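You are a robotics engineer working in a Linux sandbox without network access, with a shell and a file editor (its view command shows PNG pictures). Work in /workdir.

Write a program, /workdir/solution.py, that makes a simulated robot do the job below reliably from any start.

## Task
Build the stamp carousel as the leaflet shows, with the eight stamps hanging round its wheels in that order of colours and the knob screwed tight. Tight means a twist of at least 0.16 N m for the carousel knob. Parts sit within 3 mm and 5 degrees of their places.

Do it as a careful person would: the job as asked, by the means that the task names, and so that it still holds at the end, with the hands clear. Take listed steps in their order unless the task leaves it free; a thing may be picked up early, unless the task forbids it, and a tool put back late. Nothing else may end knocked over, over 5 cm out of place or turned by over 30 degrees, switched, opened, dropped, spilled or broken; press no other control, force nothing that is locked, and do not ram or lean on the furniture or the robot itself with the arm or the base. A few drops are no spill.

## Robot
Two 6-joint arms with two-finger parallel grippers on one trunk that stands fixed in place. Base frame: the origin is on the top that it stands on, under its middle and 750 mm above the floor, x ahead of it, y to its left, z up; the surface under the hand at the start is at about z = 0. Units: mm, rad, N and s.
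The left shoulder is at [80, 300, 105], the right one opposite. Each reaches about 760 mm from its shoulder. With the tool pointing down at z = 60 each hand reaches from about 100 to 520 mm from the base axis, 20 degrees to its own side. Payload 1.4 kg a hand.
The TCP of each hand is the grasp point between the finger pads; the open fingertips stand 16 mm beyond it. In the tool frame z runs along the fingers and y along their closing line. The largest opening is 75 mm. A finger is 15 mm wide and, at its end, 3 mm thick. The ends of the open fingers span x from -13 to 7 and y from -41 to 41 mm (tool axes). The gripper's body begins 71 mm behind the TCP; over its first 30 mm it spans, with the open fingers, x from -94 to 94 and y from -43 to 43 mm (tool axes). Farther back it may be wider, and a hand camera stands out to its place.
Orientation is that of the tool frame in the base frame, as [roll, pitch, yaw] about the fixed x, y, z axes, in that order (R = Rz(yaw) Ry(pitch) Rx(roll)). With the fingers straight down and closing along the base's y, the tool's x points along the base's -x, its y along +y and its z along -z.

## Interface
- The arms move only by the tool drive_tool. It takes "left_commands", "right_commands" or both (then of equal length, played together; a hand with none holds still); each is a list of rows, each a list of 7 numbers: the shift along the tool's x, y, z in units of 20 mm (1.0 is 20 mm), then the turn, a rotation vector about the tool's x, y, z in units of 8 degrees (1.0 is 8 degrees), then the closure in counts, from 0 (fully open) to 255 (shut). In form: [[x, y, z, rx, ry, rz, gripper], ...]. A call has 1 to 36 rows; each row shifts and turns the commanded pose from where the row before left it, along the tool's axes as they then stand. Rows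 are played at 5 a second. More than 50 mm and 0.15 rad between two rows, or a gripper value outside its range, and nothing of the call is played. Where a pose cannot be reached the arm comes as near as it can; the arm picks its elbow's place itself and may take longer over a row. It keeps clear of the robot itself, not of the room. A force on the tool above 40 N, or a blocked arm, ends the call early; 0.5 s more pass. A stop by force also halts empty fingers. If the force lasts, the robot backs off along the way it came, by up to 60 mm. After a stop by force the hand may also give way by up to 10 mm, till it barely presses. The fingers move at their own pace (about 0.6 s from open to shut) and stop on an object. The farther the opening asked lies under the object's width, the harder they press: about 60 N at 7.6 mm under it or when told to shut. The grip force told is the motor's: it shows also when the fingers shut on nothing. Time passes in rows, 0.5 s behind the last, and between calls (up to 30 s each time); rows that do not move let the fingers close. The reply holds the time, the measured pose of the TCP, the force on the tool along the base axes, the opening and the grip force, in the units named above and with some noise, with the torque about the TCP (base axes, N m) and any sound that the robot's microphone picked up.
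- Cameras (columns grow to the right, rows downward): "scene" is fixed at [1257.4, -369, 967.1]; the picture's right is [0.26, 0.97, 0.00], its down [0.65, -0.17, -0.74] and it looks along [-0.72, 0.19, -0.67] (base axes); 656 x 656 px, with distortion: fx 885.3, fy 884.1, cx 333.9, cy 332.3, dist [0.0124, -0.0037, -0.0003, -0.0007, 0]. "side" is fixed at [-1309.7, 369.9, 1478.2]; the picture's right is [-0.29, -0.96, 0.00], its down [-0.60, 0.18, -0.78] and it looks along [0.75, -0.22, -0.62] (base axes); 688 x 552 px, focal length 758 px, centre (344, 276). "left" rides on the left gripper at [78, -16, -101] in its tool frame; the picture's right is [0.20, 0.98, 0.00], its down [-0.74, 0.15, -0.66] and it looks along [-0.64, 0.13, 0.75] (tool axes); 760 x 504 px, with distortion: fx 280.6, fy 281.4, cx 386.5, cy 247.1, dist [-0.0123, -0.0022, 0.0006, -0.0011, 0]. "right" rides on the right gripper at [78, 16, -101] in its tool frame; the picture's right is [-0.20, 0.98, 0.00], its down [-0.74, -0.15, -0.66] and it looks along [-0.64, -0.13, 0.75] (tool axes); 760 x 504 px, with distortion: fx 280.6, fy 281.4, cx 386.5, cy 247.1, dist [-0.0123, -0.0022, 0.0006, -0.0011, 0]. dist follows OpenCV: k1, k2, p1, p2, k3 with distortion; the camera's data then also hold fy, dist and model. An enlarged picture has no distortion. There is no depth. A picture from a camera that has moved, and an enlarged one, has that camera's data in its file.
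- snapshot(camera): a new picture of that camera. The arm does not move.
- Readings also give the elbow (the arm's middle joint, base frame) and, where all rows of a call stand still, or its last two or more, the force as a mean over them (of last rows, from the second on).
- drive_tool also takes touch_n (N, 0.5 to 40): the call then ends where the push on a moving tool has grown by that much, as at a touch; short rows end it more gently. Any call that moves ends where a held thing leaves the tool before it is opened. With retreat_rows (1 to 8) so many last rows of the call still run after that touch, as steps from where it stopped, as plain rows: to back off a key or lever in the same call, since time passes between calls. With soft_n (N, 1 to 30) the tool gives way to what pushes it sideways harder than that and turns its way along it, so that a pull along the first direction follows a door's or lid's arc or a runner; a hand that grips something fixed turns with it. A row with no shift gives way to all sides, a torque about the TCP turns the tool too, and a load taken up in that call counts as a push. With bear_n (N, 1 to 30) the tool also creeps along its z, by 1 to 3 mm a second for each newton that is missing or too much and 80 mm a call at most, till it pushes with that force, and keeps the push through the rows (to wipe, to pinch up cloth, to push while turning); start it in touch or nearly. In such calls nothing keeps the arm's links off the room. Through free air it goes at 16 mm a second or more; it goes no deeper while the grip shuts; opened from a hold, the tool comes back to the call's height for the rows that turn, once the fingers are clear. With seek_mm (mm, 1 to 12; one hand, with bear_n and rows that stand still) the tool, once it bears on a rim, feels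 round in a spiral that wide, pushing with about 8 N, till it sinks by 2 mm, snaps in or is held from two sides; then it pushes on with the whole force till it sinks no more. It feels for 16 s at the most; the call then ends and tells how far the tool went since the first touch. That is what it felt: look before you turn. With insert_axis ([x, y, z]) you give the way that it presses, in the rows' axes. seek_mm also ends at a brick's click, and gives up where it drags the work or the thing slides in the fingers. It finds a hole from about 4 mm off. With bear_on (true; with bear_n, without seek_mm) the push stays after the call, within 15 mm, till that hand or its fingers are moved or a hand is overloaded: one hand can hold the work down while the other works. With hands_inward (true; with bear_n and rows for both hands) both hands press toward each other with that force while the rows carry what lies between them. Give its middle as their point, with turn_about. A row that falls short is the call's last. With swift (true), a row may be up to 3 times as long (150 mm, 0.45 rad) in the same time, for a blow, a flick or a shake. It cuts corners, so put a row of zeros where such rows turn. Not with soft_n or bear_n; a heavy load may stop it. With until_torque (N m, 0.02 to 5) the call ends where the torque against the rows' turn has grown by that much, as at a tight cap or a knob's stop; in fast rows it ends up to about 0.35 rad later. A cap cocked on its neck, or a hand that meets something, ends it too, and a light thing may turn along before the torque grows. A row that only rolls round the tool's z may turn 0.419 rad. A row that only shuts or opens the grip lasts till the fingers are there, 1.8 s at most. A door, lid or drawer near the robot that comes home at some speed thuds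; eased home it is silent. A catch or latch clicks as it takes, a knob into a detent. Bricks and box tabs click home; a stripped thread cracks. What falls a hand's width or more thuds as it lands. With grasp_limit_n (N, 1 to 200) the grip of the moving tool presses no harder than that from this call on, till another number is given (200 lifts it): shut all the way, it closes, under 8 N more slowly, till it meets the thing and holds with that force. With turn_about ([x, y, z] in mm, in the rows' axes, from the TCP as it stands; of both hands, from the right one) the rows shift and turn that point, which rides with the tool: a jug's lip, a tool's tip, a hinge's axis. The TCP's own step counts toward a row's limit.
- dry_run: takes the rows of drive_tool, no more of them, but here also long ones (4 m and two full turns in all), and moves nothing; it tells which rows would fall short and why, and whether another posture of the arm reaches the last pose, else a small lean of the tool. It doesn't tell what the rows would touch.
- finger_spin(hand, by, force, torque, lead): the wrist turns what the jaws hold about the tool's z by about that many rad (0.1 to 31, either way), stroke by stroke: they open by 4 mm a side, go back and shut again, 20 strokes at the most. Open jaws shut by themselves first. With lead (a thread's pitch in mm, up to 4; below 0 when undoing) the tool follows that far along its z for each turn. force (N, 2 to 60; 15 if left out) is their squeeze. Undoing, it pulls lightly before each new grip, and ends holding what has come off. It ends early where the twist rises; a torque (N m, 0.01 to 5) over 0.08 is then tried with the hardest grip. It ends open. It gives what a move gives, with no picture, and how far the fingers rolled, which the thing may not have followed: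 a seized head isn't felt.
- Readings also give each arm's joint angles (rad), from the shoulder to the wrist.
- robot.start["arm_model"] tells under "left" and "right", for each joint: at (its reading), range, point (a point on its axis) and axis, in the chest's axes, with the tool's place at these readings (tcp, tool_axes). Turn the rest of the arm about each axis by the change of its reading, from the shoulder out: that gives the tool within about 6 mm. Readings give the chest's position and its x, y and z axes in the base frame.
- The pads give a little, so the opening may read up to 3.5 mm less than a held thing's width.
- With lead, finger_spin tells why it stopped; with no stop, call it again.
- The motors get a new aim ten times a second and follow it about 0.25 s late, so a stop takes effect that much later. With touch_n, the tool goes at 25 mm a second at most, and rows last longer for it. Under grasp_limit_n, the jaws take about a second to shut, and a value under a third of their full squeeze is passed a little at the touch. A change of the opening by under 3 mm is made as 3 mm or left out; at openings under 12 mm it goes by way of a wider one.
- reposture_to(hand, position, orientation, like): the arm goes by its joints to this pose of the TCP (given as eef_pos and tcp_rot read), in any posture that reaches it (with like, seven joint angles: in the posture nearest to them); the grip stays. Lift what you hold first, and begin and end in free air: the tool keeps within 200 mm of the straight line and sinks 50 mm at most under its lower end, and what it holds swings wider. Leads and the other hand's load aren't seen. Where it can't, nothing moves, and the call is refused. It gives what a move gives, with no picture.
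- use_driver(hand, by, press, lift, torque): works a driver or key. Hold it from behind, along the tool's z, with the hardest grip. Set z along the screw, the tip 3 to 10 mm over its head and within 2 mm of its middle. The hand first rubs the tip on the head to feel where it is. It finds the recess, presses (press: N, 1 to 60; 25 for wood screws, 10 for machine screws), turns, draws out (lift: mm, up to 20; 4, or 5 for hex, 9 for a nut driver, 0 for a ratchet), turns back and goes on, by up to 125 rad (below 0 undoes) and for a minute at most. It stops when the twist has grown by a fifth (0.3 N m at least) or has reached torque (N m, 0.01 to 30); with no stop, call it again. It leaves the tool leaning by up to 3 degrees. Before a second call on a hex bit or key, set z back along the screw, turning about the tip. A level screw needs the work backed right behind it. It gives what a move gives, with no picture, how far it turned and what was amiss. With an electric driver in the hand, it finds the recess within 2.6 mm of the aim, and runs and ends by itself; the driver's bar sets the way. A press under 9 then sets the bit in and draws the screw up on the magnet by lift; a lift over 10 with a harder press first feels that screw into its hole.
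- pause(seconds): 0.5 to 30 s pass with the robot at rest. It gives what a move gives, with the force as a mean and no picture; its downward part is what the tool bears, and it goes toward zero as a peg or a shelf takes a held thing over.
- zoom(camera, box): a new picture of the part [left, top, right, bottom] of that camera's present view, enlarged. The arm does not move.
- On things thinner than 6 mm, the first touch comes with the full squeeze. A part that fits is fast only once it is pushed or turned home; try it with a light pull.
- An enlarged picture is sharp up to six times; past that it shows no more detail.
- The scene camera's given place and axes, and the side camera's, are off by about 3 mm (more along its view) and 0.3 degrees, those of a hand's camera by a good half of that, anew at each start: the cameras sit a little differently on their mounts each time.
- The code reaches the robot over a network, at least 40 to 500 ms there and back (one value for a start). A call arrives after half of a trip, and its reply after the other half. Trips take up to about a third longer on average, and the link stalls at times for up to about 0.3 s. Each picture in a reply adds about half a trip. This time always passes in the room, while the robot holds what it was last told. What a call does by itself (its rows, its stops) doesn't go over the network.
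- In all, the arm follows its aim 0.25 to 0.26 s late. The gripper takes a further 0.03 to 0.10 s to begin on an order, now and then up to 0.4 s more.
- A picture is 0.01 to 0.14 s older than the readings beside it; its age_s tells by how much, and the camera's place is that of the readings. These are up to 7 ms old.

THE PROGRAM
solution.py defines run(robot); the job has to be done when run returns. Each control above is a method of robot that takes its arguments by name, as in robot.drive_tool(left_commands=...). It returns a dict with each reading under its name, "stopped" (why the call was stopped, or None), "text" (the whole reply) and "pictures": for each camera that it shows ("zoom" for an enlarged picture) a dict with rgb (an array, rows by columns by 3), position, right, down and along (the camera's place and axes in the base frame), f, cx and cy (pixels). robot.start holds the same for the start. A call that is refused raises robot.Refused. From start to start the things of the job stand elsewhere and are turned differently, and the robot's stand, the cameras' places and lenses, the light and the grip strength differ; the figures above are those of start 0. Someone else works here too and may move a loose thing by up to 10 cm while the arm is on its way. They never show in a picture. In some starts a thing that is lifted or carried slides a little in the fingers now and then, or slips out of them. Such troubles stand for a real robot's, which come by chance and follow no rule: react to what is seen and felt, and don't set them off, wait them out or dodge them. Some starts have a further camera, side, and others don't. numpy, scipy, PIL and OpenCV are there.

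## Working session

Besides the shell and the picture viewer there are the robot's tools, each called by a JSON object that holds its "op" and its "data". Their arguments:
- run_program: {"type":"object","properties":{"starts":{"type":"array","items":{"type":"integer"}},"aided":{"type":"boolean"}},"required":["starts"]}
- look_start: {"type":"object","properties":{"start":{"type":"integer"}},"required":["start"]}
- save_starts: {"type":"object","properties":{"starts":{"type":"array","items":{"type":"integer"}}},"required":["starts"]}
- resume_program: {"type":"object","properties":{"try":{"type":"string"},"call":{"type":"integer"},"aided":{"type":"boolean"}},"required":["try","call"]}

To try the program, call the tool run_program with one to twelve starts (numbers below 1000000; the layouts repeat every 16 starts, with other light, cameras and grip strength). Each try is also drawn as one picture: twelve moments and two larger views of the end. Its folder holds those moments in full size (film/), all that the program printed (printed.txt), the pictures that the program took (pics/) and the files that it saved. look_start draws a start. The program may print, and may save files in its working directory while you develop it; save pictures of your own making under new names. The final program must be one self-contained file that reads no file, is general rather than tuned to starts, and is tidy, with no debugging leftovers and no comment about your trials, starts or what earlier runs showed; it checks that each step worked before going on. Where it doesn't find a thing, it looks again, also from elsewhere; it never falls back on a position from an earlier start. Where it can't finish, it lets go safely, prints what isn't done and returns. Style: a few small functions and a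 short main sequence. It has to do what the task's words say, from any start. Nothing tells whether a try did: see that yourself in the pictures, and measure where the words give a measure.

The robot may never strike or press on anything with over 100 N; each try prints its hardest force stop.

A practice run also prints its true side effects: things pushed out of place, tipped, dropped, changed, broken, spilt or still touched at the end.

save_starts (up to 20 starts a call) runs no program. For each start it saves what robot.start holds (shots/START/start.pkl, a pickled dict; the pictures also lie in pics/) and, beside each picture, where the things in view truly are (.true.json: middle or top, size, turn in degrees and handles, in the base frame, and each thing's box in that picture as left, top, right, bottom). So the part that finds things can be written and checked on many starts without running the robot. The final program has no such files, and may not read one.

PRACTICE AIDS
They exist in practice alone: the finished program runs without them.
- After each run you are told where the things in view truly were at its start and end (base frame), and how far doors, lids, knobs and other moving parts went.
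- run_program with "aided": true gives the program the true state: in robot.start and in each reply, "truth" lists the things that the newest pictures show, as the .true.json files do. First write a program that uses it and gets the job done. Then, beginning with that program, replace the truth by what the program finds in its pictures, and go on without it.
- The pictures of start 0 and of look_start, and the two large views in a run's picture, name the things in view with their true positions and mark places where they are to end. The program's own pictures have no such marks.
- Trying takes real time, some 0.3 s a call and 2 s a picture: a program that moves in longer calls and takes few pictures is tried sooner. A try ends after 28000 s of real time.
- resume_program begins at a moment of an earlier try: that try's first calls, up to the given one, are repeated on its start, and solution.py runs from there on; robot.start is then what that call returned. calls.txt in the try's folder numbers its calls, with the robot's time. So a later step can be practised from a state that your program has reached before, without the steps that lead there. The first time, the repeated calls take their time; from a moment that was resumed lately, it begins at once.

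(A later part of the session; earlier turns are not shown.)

```bash
cd /workdir && wc -l src/*.py && free -m && nproc
```

```text
   88 src/10_geometry.py
   96 src/20_body.py
  159 src/30_shapes.py
  234 src/40_vision.py
  152 src/45_find.py
  149 src/50_arm.py
   29 src/55_calibrate.py
  292 src/60_plan.py
  235 src/70_see.py
  182 src/80_act.py
  108 src/85_knob.py
  115 src/90_main.py
   77 src/99_debug.py
 1916 total
               total        used        free      shared  buff/cache   available
Mem:            3984         352        3207          13         653        3631
Swap:              0           0           0
2
```

```bash
cd /workdir && cat src/10_geometry.py src/20_body.py src/30_shapes.py
```

```text
"""Builds the stamp carousel with two arms, guided by their hand cameras.

Lengths are in mm, angles in rad; a pose is a 4 x 4 matrix in the base frame.
"""
from collections import Counter
from contextlib import contextmanager, suppress
from copy import copy
from dataclasses import dataclass, replace
from functools import cache
from itertools import compress, cycle, groupby, product

import cv2
import numpy as np
from numpy.linalg import inv, norm
from scipy.linalg import block_diag
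from scipy.ndimage import gaussian_filter1d, maximum_filter
from scipy.optimize import least_squares, linear_sum_assignment
from scipy.spatial import ConvexHull
from scipy.spatial.distance import cdist

DEG = np.pi / 180
X, Y, Z = np.eye(3)


class Trouble(Exception):
    """A step did not work; it may be tried again."""


# ---------------------------------------------------------------- geometry

def rot(vector):
    return cv2.Rodrigues(np.asarray(vector, float))[0]


def rotvec(matrix):
    return cv2.Rodrigues(np.ascontiguousarray(matrix))[0].ravel()


def unit(v):
    return v / norm(v, axis=-1, keepdims=True)


def frame(R=np.eye(3), p=(0, 0, 0)):
    T = np.eye(4)
    T[:3, :3], T[:3, 3] = R, p
    return T


def apply(T, points):
    return np.asarray(points) @ T[:3, :3].T + T[:3, 3]


def shifted(T, by):
    return frame(T[:3, :3], T[:3, 3] + by)


def twist(x, centre):
    """The motion that turns by x[3:] about centre and shifts by x[:3]."""
    R = rot(x[3:])
    return frame(R, centre + x[:3] - R @ centre)


def spun(T, angle):
    """The pose turned about its own z."""
    return T @ frame(rot(angle * Z))


def backed(T, way):
    """The pose drawn back along its own z."""
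    return shifted(T, -way * T[:3, 2])


def between(A, B, t):
    R = rot(t * rotvec(B[:3, :3] @ A[:3, :3].T)) @ A[:3, :3]
    return frame(R, A[:3, 3] + t * (B[:3, 3] - A[:3, 3]))


def bearing(v):
    return np.arctan2(v[1], v[0])


def level(angle):
    return np.array([np.cos(angle), np.sin(angle), 0])


def tool(p, heading, tilt):
    """Tool pose with a level closing line and the fingers tilted from straight down toward heading."""
    return frame(rot(heading * Z) @ rot((np.pi - tilt) * Y), p)
# ---------------------------------------------------------------- the robot's body

SIDES = {"left": 1, "right": -1}
LOW = np.array([-2.58, -1.536, 0.26, -1.536, -1.536, -2.059])
HIGH = np.array([2.58, 2.059, 3.054, 1.536, 1.536, 2.059])
UPPER_ARM, FOREARM, WRIST_LINK = 264, np.array([245, 0, 60]), 74
WRIST_TO_TCP = np.array([44, 0, 166.3])
FLANGE = rot(np.pi / 2 * Y)


def shoulder_axis(side):
    return np.array([60.0, 300 * side, 105])


def forward(side, q):
    """Tool pose and the places of shoulder, elbow, both wrist joints and the wrist motor."""
    yaw = rot(q[0] * Z)
    pitches = [yaw @ rot(a * Y) for a in np.cumsum(q[1:4]) - [0, np.pi / 2, np.pi / 2]]
    shoulder = shoulder_axis(side) + 20 * yaw[:, 0]
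    elbow = shoulder + UPPER_ARM * pitches[0][:, 2]
    wrist = elbow + pitches[1] @ FOREARM
    knuckle = wrist + WRIST_LINK * pitches[2][:, 0]
    R = pitches[2] @ rot(-q[4] * Z) @ rot(q[5] * X) @ FLANGE
    return frame(R, knuckle + R @ WRIST_TO_TCP), [shoulder, elbow, wrist, knuckle, knuckle + 68 * pitches[2][:, 2]]


def inverse(side, T):
    """The joint angles, limits aside, that bring the tool to a pose; the arm is stretched out if it is too short."""
    knuckle = T[:3, 3] - T[:3, :3] @ WRIST_TO_TCP - shoulder_axis(side)
    yaw = bearing(knuckle)
    M = rot(-yaw * Z) @ T[:3, :3] @ FLANGE.T
    pitch = (np.arctan2(-M[2, 0], M[0, 0]) + 2) % (2 * np.pi) - 2
    out = norm(knuckle[:2]) - 20 - WRIST_LINK * np.cos(pitch)
    up = knuckle[2] + WRIST_LINK * np.sin(pitch)
    fore = norm(FOREARM)
    cosine = (out ** 2 + up ** 2 - UPPER_ARM ** 2 - fore ** 2) / (2 * UPPER_ARM * fore)
    cosine = np.clip(cosine, -1, 1)
    bend = np.arccos(cosine)
    shoulder = np.arctan2(out, up) - np.arctan2(fore * np.sin(bend), UPPER_ARM + fore * cosine)
    elbow = bend + np.arctan2(FOREARM[2], FOREARM[0])
    return np.array([yaw, shoulder, elbow, pitch - shoulder - elbow + np.pi / 2,
                     -np.arcsin(np.clip(M[1, 0], -1, 1)), np.arctan2(-M[1, 2], M[1, 1])])


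def finger_balls():
    """One finger as balls [x, y, z, radius] in the tool frame, y counted from its pad."""
    rows = [(14, 3.5, -7), (8, 4, -12), (1, 4.5, -19), (-7, 5.5, -26), (-15, 7, -33),
            (-24, 12, -41), (-36, 17, -60), (-50, 23, -94), (-69, 23, -94)]
    return np.array([[x, t / 2, z, t / 2] for z, t, far in rows
                     for x in np.linspace(7 - t / 2, far + t / 2, int((7 - far - t) / max(5, t)) + 2)])


FINGER = finger_balls()
PALM = np.array([[x, y, -79, 15] for x in (-8, -26, -44, -62, -79) for y in (-28, -10, 10, 28)]
                + [[-44, 0, z, 32] for z in (-110, -140, -170)] + [[-82, 0, -104, 22]])


def hand_balls(side, gap):
    finger = FINGER + [0, gap / 2, 0, 0]
    camera = [[x, -side * (x + 44) / 8, -112, 8] for x in range(-5, 70, 12)] + [[85, -17.5 * side, -109, 18]]
    return np.vstack([finger, finger * [1, -1, 1, 1], PALM, camera])


def link_balls(joints):
    shoulder, elbow, wrist, knuckle, motor = joints
    t = np.linspace(0, 1, 7)[:, None]
    centres = np.vstack([shoulder + t[4:] * (elbow - shoulder), elbow + t[1:] * (wrist - elbow), knuckle, motor])
    return np.c_[centres, [40, 40, 50, 50, 45, 42, 40, 38, 40, 40, 48]]


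def placed(T, balls):
    return np.c_[apply(T, balls[:, :3]), balls[:, 3]]


def cylinder(T, radius, bottom, top):
    """A cylinder along the z of pose T, as [centre, axis, radius, half length]."""
    return [*apply(T, [0, 0, (bottom + top) / 2]), *T[:3, 2], radius, (top - bottom) / 2]


STANDS = np.array([cylinder(frame(), 47, 0, 55), cylinder(frame(), 38, 55, 115),
                   cylinder(frame(p=(-10, 0, 0)), 32, 115, 900)]
                  + [cylinder(frame(p=(60, y, 0)), *size) for y in (300, -300) for size in ((40, 0, 50), (52, 50, 140))])


def gaps_to(balls, cylinders):
    """Distance from each ball to each cylinder, negative where they overlap."""
    offset = balls[:, None, :3] - cylinders[:, :3]
    along = (offset * cylinders[:, 3:6]).sum(2)
    radial = np.sqrt(np.maximum((offset ** 2).sum(2) - along ** 2, 0)) - cylinders[:, 6]
    axial = abs(along) - cylinders[:, 7]
    inside = np.minimum(np.maximum(radial, axial), 0)
    return np.hypot(np.maximum(radial, 0), np.maximum(axial, 0)) + inside - balls[:, 3:]


def gap_between(balls, others):
    return (cdist(balls[:, :3], others[:, :3]) - balls[:, 3:] - others[:, 3]).min()
# ---------------------------------------------------------------- the parts

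class Shape:
    """A solid of revolution about z, given by its profile [radius, height] from the bottom up."""

    def __init__(self, name, profile, solids, holds=(), rings=(), rests=(), slots=0):
        self.name, self.profile = name, np.array(profile, float)
        self.solids = solids        # cylinders (radius, bottom, top) that enclose it
        self.holds = holds          # (height, width, place on the pads): the first to fit it, the others to hand it over
        self.rings = rings          # further circles that show: bores and changes of colour
        self.radius, self.height = self.profile.max(0)
        self.rests = [(0, self.height / 2), *rests]     # (tilt, height of its middle) at rest
        self.slots = slots
        self.sketches = {}

    def hides(self, points, eye):
        """Which points the shape hides from the eye, both in its own frame."""
        far = norm(points, axis=1).max(initial=0) + self.radius
        samples = points[:, None] + unit(eye - points)[:, None] * np.geomspace(0.5, far, 40)[:, None]
        heights = self.profile[:, 1] + 1e-4 * np.arange(len(self.profile))
        walls = [np.interp(samples[..., 2] + d, heights, self.profile[:, 0], left=0, right=0) for d in (-0.05, 0.05)]
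        return (norm(samples[..., :2], axis=2) + 0.06 < np.minimum(*walls)).any(1)

    def contour(self, eye, step, with_slots=True):
        """Points and tangents of the edges seen from the eye."""
        corners = np.vstack([[0, 0], self.profile, [0, self.height]])
        walls, azimuth, distance = np.diff(corners, axis=0), bearing(eye), norm(eye[:2])
        with_slots = with_slots and self.slots
        edges = [self.slotted_rim(step)] if with_slots else []
        for i, (r, h) in enumerate([*self.profile, *self.rings]):
            a = np.linspace(0, 2 * np.pi, int(np.clip(2 * np.pi * r / step, 8, 120)), endpoint=False)
            if i < len(self.profile):
                facing = [dh * (distance * np.cos(a) - r) > dr * (eye[2] - h) for dr, dh in walls[i:i + 2]]
                a = a[facing[0] != facing[1]]
            if with_slots and r == self.radius:
                a = a[(abs(np.sin((a + azimuth) * self.slots / 2)) * 2 * r / self.slots > 11) & (h == 0)]
            c, s = np.cos(a + azimuth), np.sin(a + azimuth)
            edges.append((np.c_[r * c, r * s, h + 0 * a], np.c_[-s, c, 0 * a]))
        for (r, h), (dr, dh) in zip(corners, walls):
            cosine = (r + dr / dh * (eye[2] - h)) / (distance + 1e-6) if dh > 0 else 2
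            if abs(cosine) < 1:
                n = int(np.clip(np.hypot(dr, dh) / step, 1, 60))
                for out in (level(azimuth + np.arccos(cosine)), level(azimuth - np.arccos(cosine))):
                    wall = out * dr + dh * Z
                    edges.append((out * r + h * Z + (np.arange(n)[:, None] + 0.5) / n * wall, np.tile(unit(wall), (n, 1))))
        points, tangents = (np.vstack(e) for e in zip(*edges))
        seen = ~self.hides(points, eye)
        return points[seen], tangents[seen]

    def slotted_rim(self, step):
        R = self.radius
        half = np.r_[R - 18 + 6.5 * np.exp(1j * np.linspace(np.pi, 0.93, 8)), R - 8 + 5.2j,
                     R * np.exp(1j * np.linspace(np.arcsin(10.25 / R), np.pi / self.slots, 14))]
        length = np.r_[0, np.cumsum(abs(np.diff(half)) * np.where(np.arange(len(half) - 1) < 9, 1.8, 1))]
        u = np.arange(0.5, length[-1], max(step, 1.5))
        p = np.interp(u, length, half)
        t = np.interp(u + 0.01, length, half) - p
        turns = np.exp(2j * np.pi * np.arange(self.slots) / self.slots)[:, None]
        p, t = ((np.r_[w, w.conj()] * turns).ravel() for w in (p, t / abs(t)))
        return np.c_[p.real, p.imag, np.full(len(p), DISC)], np.c_[t.real, t.imag, np.zeros(len(t))]

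    def sketch(self, eye):
        """A coarse contour about the shape's middle, kept for each angle of view."""
        polar = round(np.arccos(eye[2] / norm(eye)) / 0.07)
        if polar not in self.sketches:
            middle = self.height / 2 * Z
            points, tangents = self.contour(middle + rot(0.07 * polar * Y) @ (350 * Z), 3 + self.radius / 12, False)
            self.sketches[polar] = points - middle, tangents
        turn = rot(bearing(eye) * Z).T
        return [v @ turn for v in self.sketches[polar]]


def wheel_shape(name, radius, slots):
    return Shape(name, [(radius, 0), (radius, DISC), (12, DISC), (12, 22)], [(radius, 0, DISC), (12, DISC, 22)],
                 [(17, 24, PAD)], rings=[(12, DISC), (4.3, 22)], slots=slots)


PAD, PAD_CORNER = (0, 0, 8), (3, 0, 12)
DISC = 4
ROD_TOP = 182
FOOT = Shape("foot", [(60, 0), (60, 10), (4, 16), (4, 171), (2.8, 172), (2.8, 180.5), (2, ROD_TOP)],
             [(60, 0, 16), (4, 16, ROD_TOP)], rings=[(4, 16)])
TUBE = Shape("tube", [(9, 0), (9, 55)], [(9, 0, 55)], [(45, 18, PAD), (10, 18, (0, 0, 11))],
             rings=[(4.3, 0), (4.3, 55)], rests=[(90 * DEG, 9)])
LARGE_WHEEL, SMALL_WHEEL = wheel_shape("large wheel", 70, 5), wheel_shape("small wheel", 56, 3)
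STAMP = Shape("stamp", [(13, 0), (13, 2.2), (15, 2.2), (15, 15.2), (4.5, 19.3), (4.5, 44.7), (12, 51.7), (12, 64), (6.9, 69)],
              [(15, 0, 17), (4.5, 17, 48), (12, 48, 69)], [(59, 24, PAD), (9, 30, PAD), (28, 9, (0, 0, 11))],
              rings=[(4.5, 44.7)], rests=[(93.5 * DEG, 13.8)])
KNOB = Shape("knob", [(7.8, 0), (7.8, 8.2), (14, 8.2), (14, 20.3), (8.5, 24)], [(7.8, 0, 8.2), (14, 8.2, 24)],
             [(16, 28, PAD), (2.5, 15.6, PAD_CORNER)], rests=[(180 * DEG, 12), (90 * DEG, 14)])
COLOURS = {"black": (0.39, 0.4, 0.36), "blue": (0.49, 0.81, 1.41), "green": (0.49, 1.4, 0.73), "orange": (1.89, 0.97, 0.31),
           "purple": (0.98, 0.68, 1.32), "red": (1.77, 0.52, 0.41), "white": (1.9, 1.83, 1.69), "yellow": (1.79, 1.46, 0.25)}


@dataclass(eq=False)
class Part:
    shape: Shape
    pose: np.ndarray
    name: str = ""
    colour: np.ndarray = None
    score: float = 0

    def at(self, height):
        return self.pose[:3, 3] + height * self.pose[:3, 2]

    def middle(self):
        return self.at(self.shape.height / 2)

    def upright(self):
        return self.pose[2, 2] > 0.9

    def lying(self):
        return abs(self.pose[2, 2]) < 0.7

    def floor(self):
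        """The height of what it rests on."""
        return self.middle()[2] - min(self.shape.rests, key=lambda rest: abs(np.cos(rest[0]) - self.pose[2, 2]))[1]

    def cylinders(self):
        return [cylinder(self.pose, *solid) for solid in self.shape.solids]

    def balls(self):
        """Balls that roughly fill it."""
        rows = []
        for radius, bottom, top in self.shape.solids:
            if radius > 20:
                rows += [[*(radius - 5) * level(a)[:2], top / 2, 5] for a in np.arange(24) * np.pi / 12]
            else:
                rows += [[0, 0, h, radius] for h in np.linspace(bottom + radius / 2, top - radius / 2, 4)]
        return placed(self.pose, np.array(rows))

    def hides(self, points, eye):
        """Which points lie behind its cylinders."""
        local = apply(inv(self.pose), points)
        ray = apply(inv(self.pose), eye) - local
        nearest = -(local[:, :2] * ray[:, :2]).sum(1) / (ray[:, :2] ** 2).sum(1)
        behind = np.zeros(len(points), bool)
        for radius, *ends in self.shape.solids:
            enter, leave = np.sort([(h - local[:, 2]) / (ray[:, 2] + 1e-9) for h in ends], axis=0).clip(0.004, 1)
            t = nearest.clip(enter, leave)[:, None]
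            behind |= (leave > enter) & (norm((local + t * ray)[:, :2], axis=1) < radius)
        return behind

    def spine(self):
        return self.at(np.linspace(0, self.shape.height, 7)[:, None])

    def moved(self, motion):
        return Part(self.shape, motion @ self.pose, self.name, self.colour, self.score)

    def turned(self, angle):
        return Part(self.shape, spun(self.pose, angle), self.name, self.colour, self.score)

    def flipped(self):
        return self.moved(twist(np.r_[0, 0, 0, np.pi * (Z if self.lying() else X)], self.middle()))

    def box(self, margin):
        """The corners of a box round it."""
        r = self.shape.radius + margin
        return apply(self.pose, list(product((-r, r), (-r, r), (-margin, self.shape.height + margin))))
```

```bash
cd /workdir && cat src/40_vision.py src/45_find.py
```

```text
# ---------------------------------------------------------------- pictures

TRUST = 0.3         # neighbouring edge points err alike, so each counts for less than one


def camera_pose(picture):
    return frame(rot(rotvec(np.array([picture["right"], picture["down"], picture["along"]]).T)), picture["position"])


class View:
    """A picture with its camera. It is masked where the hand shows, and the other arm if that is nearer than depth."""

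    def __init__(self, picture, pose, own_balls, other_balls, depth):
        self.picture, self.rgb, self.pose = picture, picture["rgb"], pose
        self.f, self.centre = picture["f"], np.array([picture["cx"], picture["cy"]])
        self.size = np.array(self.rgb.shape[1::-1])
        self.image = np.sqrt(self.rgb.astype(np.float32) + 6) * 16
        self.fields, self.tones = {}, {}
        balls = np.vstack([own_balls, other_balls[self.depth(other_balls[:, :3]) < depth]])
        self.mask = ~self.silhouette([[*ball[:3], *unit(ball[:3] - self.eye()), ball[3], 0] for ball in balls], 0.7)

    def silhouette(self, cylinders, margin=0):
        image = np.zeros(self.rgb.shape[:2], np.uint8)
        circle = np.array([level(a) for a in np.arange(12) * np.pi / 6])
        for *values, radius, half in cylinders:
            centre, axis = np.reshape(values, (2, 3))
            across = unit(np.cross(axis, self.pose[:3, 1] + 0.01))
            rim = centre + (radius + margin) * circle @ [across, np.cross(axis, across), axis]
            ends = np.vstack([rim - (half + margin) * axis, rim + (half + margin) * axis])
            if self.depth(ends).min() > 15:
                cv2.fillConvexPoly(image, cv2.convexHull(self.px(ends).astype(np.int32)), 1)
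        return image > 0

    def cover(self, cylinders):
        """Leaves what these cylinders hide out of all further searches."""
        self.mask, self.fields = self.mask & ~self.silhouette(cylinders, 1), {}

    def tone(self, shape):
        """For each pixel, from 0 to 1: whether it is wooden (for a stamp) or black (for the other parts)."""
        if not self.tones:
            smooth = cv2.blur(self.rgb, (3, 3)).astype(np.float32) + 4
            red, green, blue = np.moveaxis(smooth, 2, 0)
            grey = smooth.max(2)
            around = cv2.dilate(cv2.resize(grey, None, fx=1 / 12, fy=1 / 12, interpolation=cv2.INTER_AREA), np.ones((15, 15)))
            around = cv2.resize(cv2.blur(around, (5, 5)), tuple(self.size))
            self.tones = {True: np.clip(5 * np.minimum(red - blue, 4 * (red - green)) / red - 0.4, 0, 1),
                          False: np.clip(2.8 - 4 * (2 * grey - smooth.min(2)) / around, 0, 1)}
        return self.tones[shape is STAMP]

    def tone_at(self, shape, points):
        x, y = np.moveaxis(self.px(points).clip(0, self.size - 1).astype(int), -1, 0)
        return self.tone(shape)[y, x]

    def eye(self):
        return self.pose[:3, 3]

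    def depth(self, points):
        return (points - self.eye()) @ self.pose[:3, 2]

    def px(self, points):
        local = (np.asarray(points, float) - self.eye()) @ self.pose[:3, :3]
        return self.f * local[..., :2] / np.maximum(local[..., 2:], 1) + self.centre

    def sees(self, points):
        u = self.px(points)
        inside = ((u > 3) & (u < self.size - 4)).all(-1)
        u = np.where(inside[..., None], u, 0).astype(int)
        return inside & self.mask[u[..., 1], u[..., 0]]

    def normals(self, points, tangents):
        t = unit(self.px(points + 0.01 * tangents) - self.px(points) + 1e-12)
        return np.c_[t[:, 1], -t[:, 0]]

    def field(self, blur):
        """The edges as complex numbers: strength up to 1, and twice their normal's angle."""
        if blur not in self.fields:
            smooth = cv2.GaussianBlur(self.image, (0, 0), 1.0)
            gx, gy = cv2.Sobel(smooth, -1, 1, 0) / 8, cv2.Sobel(smooth, -1, 0, 1) / 8
            xx, yy, xy = ((a * b).sum(2) for a, b in ((gx, gx), (gy, gy), (gx, gy)))
            z = np.dstack([xx - yy, 2 * xy]) * (self.mask / (xx + yy + 20))[..., None]
            z = cv2.GaussianBlur(z, (0, 0), blur) * max(1, blur / 1.5)
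            z[[0, -1]] = z[:, [0, -1]] = 0
            self.fields[blur] = (z[..., 0] + 1j * z[..., 1]).astype(np.complex64).ravel()
        return self.fields[blur]

    def scores(self, points, tangents, shifts, blur):
        """How well a contour fits the edges, for each of many small shifts (of all its points, or of each)."""
        n = self.normals(points, tangents)
        K = (np.array([[self.f, 0, self.centre[0] + 0.5], [0, self.f, self.centre[1] + 0.5], [0, 0, 1]])
             @ self.pose[:3, :3].T).astype(np.float32)
        here, there = (points - self.eye()).astype(np.float32) @ K.T, shifts.astype(np.float32) @ K.T
        x, y, depth = (here[:, i] + there[..., i] for i in range(3))
        x, y = (np.clip(u / np.maximum(depth, 1), 0, size - 1).astype(np.int32) for u, size in zip((x, y), self.size))
        wanted = ((n[:, 0] - 1j * n[:, 1]) ** 2).astype(np.complex64)
        return (self.field(blur).take(y * int(self.size[0]) + x) @ wanted).real / len(n)

    def outline(self, part, others, step_px):
        """The part's edges that neither itself, the others nor the robot hide."""
        eye = apply(inv(part.pose), self.eye())
        points, tangents = part.shape.contour(eye, step_px * norm(eye) / self.f)
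        points, tangents = apply(part.pose, points), tangents @ part.pose[:3, :3].T
        seen = self.sees(points)
        for other in others:
            if other is not part and seen.any():
                seen[seen] = ~other.hides(points[seen], self.eye())
        return points[seen], tangents[seen]

    def edges(self, pixels, normals, reach):
        """For each pixel, the way along its normal to the likeliest edge, and that edge's weight."""
        way = np.arange(-reach - 3, reach + 3.01, 0.5)
        rows = []
        for aside in (-1.5, 0, 1.5):
            u = (pixels + aside * normals[:, ::-1] * [-1, 1])[:, None] + normals[:, None] * way[:, None]
            rows.append(cv2.remap(self.image, u.astype(np.float32), None, cv2.INTER_LINEAR, borderMode=cv2.BORDER_REPLICATE))
        slope = 2 * norm(gaussian_filter1d(sum(rows) / 3, 1.6, axis=1, order=1), axis=2)
        askew = norm(gaussian_filter1d(rows[2] - rows[0], 1.6, axis=1), axis=2)[:, 6:-6] / 2
        a, b, c, way = slope[:, 5:-7], slope[:, 6:-6], slope[:, 7:-5], way[6:-6]
        merit = np.sqrt(b) * np.exp(-0.7 * (way / reach) ** 2) * ((b >= a) & (b >= c) & (b > 1.5) & (b > askew))
        best = np.arange(len(pixels)), merit.argmax(1)
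        a, b, c = a[best], b[best], c[best]
        return way[best[1]] + 0.25 * (a - c) / np.minimum(a - 2 * b + c, -1e-6), (merit[best] > 0) * b ** 2 / (b ** 2 + 16)

    def colour(self, point, radius):
        x, y = self.px(point).clip(0, self.size - 1).astype(int)
        r = max(1, int(radius * self.f / max(self.depth(point), 30)))
        return np.median(self.rgb[max(y - r, 0):y + r + 1, max(x - r, 0):x + r + 1].reshape(-1, 3), axis=0)


def spread(sigma, axes=np.eye(3)):
    """Three shifts and three turns along the axes, as the columns of a matrix: how far a pose may be off."""
    return np.kron(np.eye(2), axes) * np.maximum(sigma, 1e-6)


@dataclass(eq=False)
class Freedom:
    """How some parts may be off together, in all views or in one: about a centre, by the columns of the doubt."""
    parts: list
    centre: np.ndarray
    doubt: np.ndarray
    view: View = None
    x = np.zeros(6)

    def moves(self, part, view):
        return part in self.parts and self.view in (None, view)


class Fit:
    """Lays the outlines of parts on the edges in pictures, as far as their freedoms allow."""

    def __init__(self, parts):
        self.parts, self.freedoms, self.hits = list(parts), [], {}

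    def free(self, *args):
        freedom = Freedom(*args)
        self.freedoms = sorted([*self.freedoms, freedom], key=lambda f: (f.view is not None, len(f.parts)))
        return freedom

    def motion(self, part, view=None, first=0):
        motion = np.eye(4)
        for freedom in self.freedoms[first:]:
            if freedom.moves(part, view):
                motion = twist(freedom.x, freedom.centre) @ motion
        return motion

    def placed(self, part, view=None):
        return part.moved(self.motion(part, view))

    def pivot(self, freedom, view):
        return apply(self.motion(freedom.parts[0], view, self.freedoms.index(freedom)), freedom.centre)

    def outlines(self, view, parts, step_px):
        """For each of the parts, its edges in the view."""
        placed_now = {part: self.placed(part, view) for part in self.parts}
        return [view.outline(placed_now[part], placed_now.values(), step_px) for part in parts]

    def search(self, freedom, *views):
        """Sets a freedom roughly, within twice its doubt."""
        draws = np.random.default_rng(0).uniform(-2, 2, (2500 if np.sum(norm(freedom.doubt, axis=0) > 1e-5) > 1 else 100, 6))
        draws[0] = 0
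        for blur, width in ((5, 1), (3, 0.35), (1.5, 0.12)):
            x, scores, count = width * draws @ freedom.doubt.T, 0, 0
            for view in views:
                points, tangents = (np.vstack(e) for e in zip(*self.outlines(view, freedom.parts, 7)))
                if len(points) >= 10:
                    some = slice(None, None, len(points) // 300 + 1)
                    shifts = x[:, None, :3] + np.cross(x[:, None, 3:], points[some] - self.pivot(freedom, view))
                    scores += len(points) * view.scores(points[some], tangents[some], shifts, blur)
                    count += len(points)
            freedom.x = freedom.x + x[np.argmax(scores / max(count, 1) - 0.002 * width ** 2 * (draws ** 2).sum(1))]

    def equations(self, view, part, points, tangents, reach):
        """For each point: how the freedoms move it across its edge, how a wider part does, its misfit and weight."""
        pixels, normals = view.px(points), view.normals(points, tangents)
        slack = 1 + 0.15 * view.f / norm(points - view.eye(), axis=1).mean()
        G = np.stack([((view.px(points + 0.01 * e) - pixels) * normals).sum(1) * 100 for e in (X, Y, Z)], 1) / slack
        J = [f.moves(part, view) * np.c_[G, np.cross(points - self.pivot(f, view), G)] @ f.doubt for f in self.freedoms]
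        pose = self.placed(part, view).pose
        outward = unit(apply(inv(pose), points) * [1, 1, 0] + 1e-9) @ pose[:3, :3].T
        way, weight = view.edges(pixels, normals, reach * slack)
        return np.hstack(J), 0.15 * (G * outward).sum(1, keepdims=True), way / slack, weight

    def align(self, views):
        """Sets all freedoms finely. A part may look a little wider than it is, so widths say little about depth."""
        for reach in (5, 3, 2, 2):
            blocks = {(view, part): self.equations(view, part, *edges, reach) for view in views
                      for part, edges in zip(self.parts, self.outlines(view, self.parts, 4)) if len(edges[0]) > 3}
            if not blocks:
                return
            J, wider, way, weight = zip(*blocks.values())
            J, way, weight = np.c_[np.vstack(J), block_diag(*wider)], np.concatenate(way), np.concatenate(weight)
            x = np.r_[np.ravel([np.linalg.solve(f.doubt, f.x) for f in self.freedoms]), np.zeros(len(blocks))]
            step = 0 * x
            for scale in np.maximum(reach / np.array([1.5, 2, 3, 3]), 1.2):
                w = TRUST * weight / (1 + ((way - J @ step) / scale) ** 2) ** 2
                step = np.linalg.solve(J.T @ (J * w[:, None]) + np.eye(len(x)), J.T @ (w * way) - x)
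            for i, freedom in enumerate(self.freedoms):
                freedom.x = freedom.x + freedom.doubt @ step[6 * i:6 * i + 6]
        hits = (abs(way - J @ step) < 1) & (weight > 0.2)
        self.hits = dict(zip(blocks, np.split(hits, np.cumsum([len(w) for w in wider]))))

    def share(self, parts, view=None):
        """The share of these parts' outline that lies on edges, in one view or in all."""
        hits = np.concatenate([[], *(h for (v, p), h in self.hits.items() if p in parts and view in (None, v))])
        return hits.sum() / max(len(hits), 16)


def fit(view, part, doubt, centre=None):
    """The part moved onto its outline in the view, with the share of the outline that fits as its score."""
    fitting = Fit([part])
    fitting.search(fitting.free([part], part.middle() if centre is None else centre, doubt), view)
    fitting.align([view])
    found = fitting.placed(part)
    found.score = fitting.share([part])
    return found
# ---------------------------------------------------------------- finding things

STEP, TILE = 4, 15
GRID = np.stack(np.meshgrid(np.arange(-60, 780, STEP), np.arange(-570, 570, STEP), [4], indexing="ij"), -1)[:, :, 0]


def resting(shape, rest, place, yaw):
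    """A part at rest on a surface at the place; yaw is where its top points if it lies."""
    R = rot(yaw * Z) @ rot(rest[0] * Y)
    return Part(shape, frame(R, place + rest[1] * Z - shape.height / 2 * R[:, 2]))


def scan(view, shape, rest, blur=2.5):
    """For each place of GRID: how well the shape at rest fits there (NaN if out of view), and at which yaw."""
    lying = abs(np.sin(rest[0])) > 0.5
    yaws = np.arange(0, 180 if shape is TUBE else 360, 15) * DEG if lying else [0.0]
    middles = GRID + rest[1] * Z
    seen = view.sees(middles) & (norm(middles - view.eye(), axis=2) < 750)
    fits, turns = np.full(seen.shape, np.nan), np.zeros(seen.shape)
    for i, j in product(*(range(0, n, TILE) for n in seen.shape)):
        tile = np.s_[i:i + TILE, j:j + TILE]
        places = middles[tile][seen[tile]]
        if len(places):
            centre, scores = places.mean(0), []
            for yaw in yaws:
                R = rot(yaw * Z) @ rot(rest[0] * Y)
                points, tangents = shape.sketch((view.eye() - centre) @ R)
                scores.append(view.scores(centre + points @ R.T, tangents @ R.T, (places - centre)[:, None], blur))
            fits[tile][seen[tile]], turns[tile][seen[tile]] = np.max(scores, 0), np.take(yaws, np.argmax(scores, 0))
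    tone = view.tone_at(shape, GRID + (10 if shape is FOOT else rest[1]) * Z)
    if shape is KNOB:
        tone *= 1 - np.mean([view.tone_at(shape, middles + 32 * level(a)) for a in np.arange(8) * np.pi / 4], 0)
    return fits * (0.3 + 0.7 * maximum_filter(tone, 3)), turns


def peaks(fits, count):
    fits = np.nan_to_num(fits)
    cells = np.argwhere((fits == maximum_filter(fits, 7)) & (fits > 0.05))
    return sorted(map(tuple, cells), key=lambda c: -fits[c])[:count]


def fit_foot(view, foot):
    """Fits the foot in a view whose camera may be off by several degrees."""
    for sigma in ([10, 10, 10, 0.05, 0.05, 0], [3, 3, 3, 0.02, 0.02, 0]):
        foot = fit(view, foot, spread(sigma))
    return foot


def find_foot(view):
    """The best fit of the foot anywhere in a view that is not calibrated yet."""
    told, guesses = view.pose, []
    for error in np.arange(-7.5, 8, 2.5) * DEG:
        view.pose = told @ frame(rot(error * X))
        fits = scan(view, FOOT, FOOT.rests[0], 3)[0]
        guesses += [(fits[c], resting(FOOT, FOOT.rests[0], GRID[c], 0).moved(told @ inv(view.pose))) for c in peaks(fits, 2)]
    view.pose = told
    found = [fit_foot(view, foot) for _, foot in sorted(guesses, key=lambda g: -g[0])[:6]]
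    for foot in found:
        foot.score *= looks_right(view, foot)
    return max(found, key=lambda foot: foot.score, default=None)


def looks_right(view, part):
    """From 0 to 1: whether the part has its tone and, if it is all black, stands out from what is around it."""
    solid = part.cylinders()[-1:] if part.shape.slots else part.cylinders()[:1 if part.shape is FOOT else 2]
    inside, near, far = (view.silhouette(solid, margin) & view.mask for margin in (-2, 2, 6))
    share = [view.tone(part.shape)[region].sum() / (region.sum() + 1) for region in (inside, far & ~near)]
    return np.clip(0.3 + 1.4 * share[0] if part.shape is STAMP or part.shape.slots else 0.4 + share[0] - share[1], 0.3, 1)


def turned_to_fit(view, wheel):
    """The wheel turned so that its slots lie on the picture's."""
    yaws = np.arange(-180, 180, 2 * wheel.shape.slots) * DEG / wheel.shape.slots
    turned = [wheel.turned(yaw) for yaw in yaws]
    points, tangents = wheel.shape.slotted_rim(1.5)
    return max(turned, key=lambda w: view.scores(apply(w.pose, points), tangents @ w.pose[:3, :3].T, np.zeros((1, 1, 3)), 2))


def rest_doubt(part, reach):
    """How far a part that stands or lies on a level surface may be off."""
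    lean = 0.07 if part.lying() else 0.004
    return spread([reach] * 3 + [lean, lean, 0.02 * bool(part.shape.slots)], part.pose[:3, :3])


def fit_resting(view, guess):
    """Fits a part at rest, and rates the fit."""
    part = fit(view, guess, rest_doubt(guess, 4))
    if guess.shape.slots:
        part = fit(view, turned_to_fit(view, part), rest_doubt(part, 1))
    in_sight = view.sees(part.spine()).mean()
    part.score *= looks_right(view, part) * min(1, in_sight + 0.3)
    return part


def guesses(views, shape, rest, count):
    """The likeliest places of a shape at this rest, as two views agree on them."""
    fits, turns = np.nan_to_num(np.array([scan(view, shape, rest) for view in views])).swapaxes(0, 1)
    agreed = cv2.GaussianBlur(np.sort(maximum_filter(fits, (1, 3, 3)), 0)[-2:].mean(0), (0, 0), 1)
    found = []
    for i, j in peaks(agreed, count):
        yaw = turns[fits[:, i, j].argmax(), i, j]
        ends = (0, np.pi) if 1 < rest[0] < 2 and shape is not TUBE else (0,)
        found += [resting(shape, rest, GRID[i, j], yaw + end) for end in ends]
    return found


def confirm(views, guess):
    """The guess placed and rated by the nearest views that show it, and its fits in those that agree."""
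    seeing = sorted((v for v in views if v.sees(guess.middle())), key=lambda v: norm(guess.middle() - v.eye()))
    fits = sorted(((fit_resting(v, guess), v) for v in seeing[:4]), key=lambda pair: -pair[0].score)
    if not fits:
        return guess, []
    best = fits[0][0]
    score = 0.6 * best.score + 0.4 * (fits[1][0].score if len(fits) > 1 else 0.4)
    fits = [(part, view) for part, view in fits if part.score >= 0.7 * best.score]
    weights, places = [np.diag([0.01, 0.01, 1])], [guess.middle()]
    for part, view in fits:
        ray = unit(part.middle() - view.eye())
        weights.append(np.eye(3) - 0.97 * np.outer(ray, ray))
        places.append(part.middle())
    middle = np.linalg.solve(sum(weights), sum(w @ p for w, p in zip(weights, places)))
    colour = np.median([view.colour(part.at(59), 6) / (view.colour(part.at(30), 2).mean() + 1) for part, view in fits], axis=0)
    return Part(guess.shape, shifted(best.pose, middle - best.middle()), guess.shape.name, colour, score), fits


def find_parts(views, shape, count):
    """Up to count parts of the shape, which are then covered in the views."""
    found, doubtful = [], []

    def accept(candidates, least):
        for part, fits in sorted(candidates, key=lambda c: -c[0].score):
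            if len(found) < count and part.score > least and all(norm(part.middle() - p.middle()) > 22 for p in found):
                found.append(part)
                for fitted, view in fits:
                    view.cover(fitted.cylinders())

    for rest in shape.rests:
        if len(found) < count:
            candidates = [confirm(views, g) for g in guesses(views, shape, rest, count - len(found) + 5)]
            debug("candidates", shape.height, rest, np.array([c[0].score for c in candidates]))  # DEBUG
            accept(candidates, 0.8)
            doubtful += candidates
    accept(doubtful, 0.6)
    return found


def name_stamps(stamps, names):
    """Gives each stamp the one of these colours that its head has, judged against its wooden neck."""
    misfit = np.log([s.colour + 0.05 for s in stamps])[:, None] - np.log([np.add(COLOURS[n], 0.05) for n in names])
    misfit -= 0.5 * misfit.mean(2, keepdims=True)
    for i, j in zip(*linear_sum_assignment((misfit ** 2).sum(2))):
        stamps[i].name = names[j]
```

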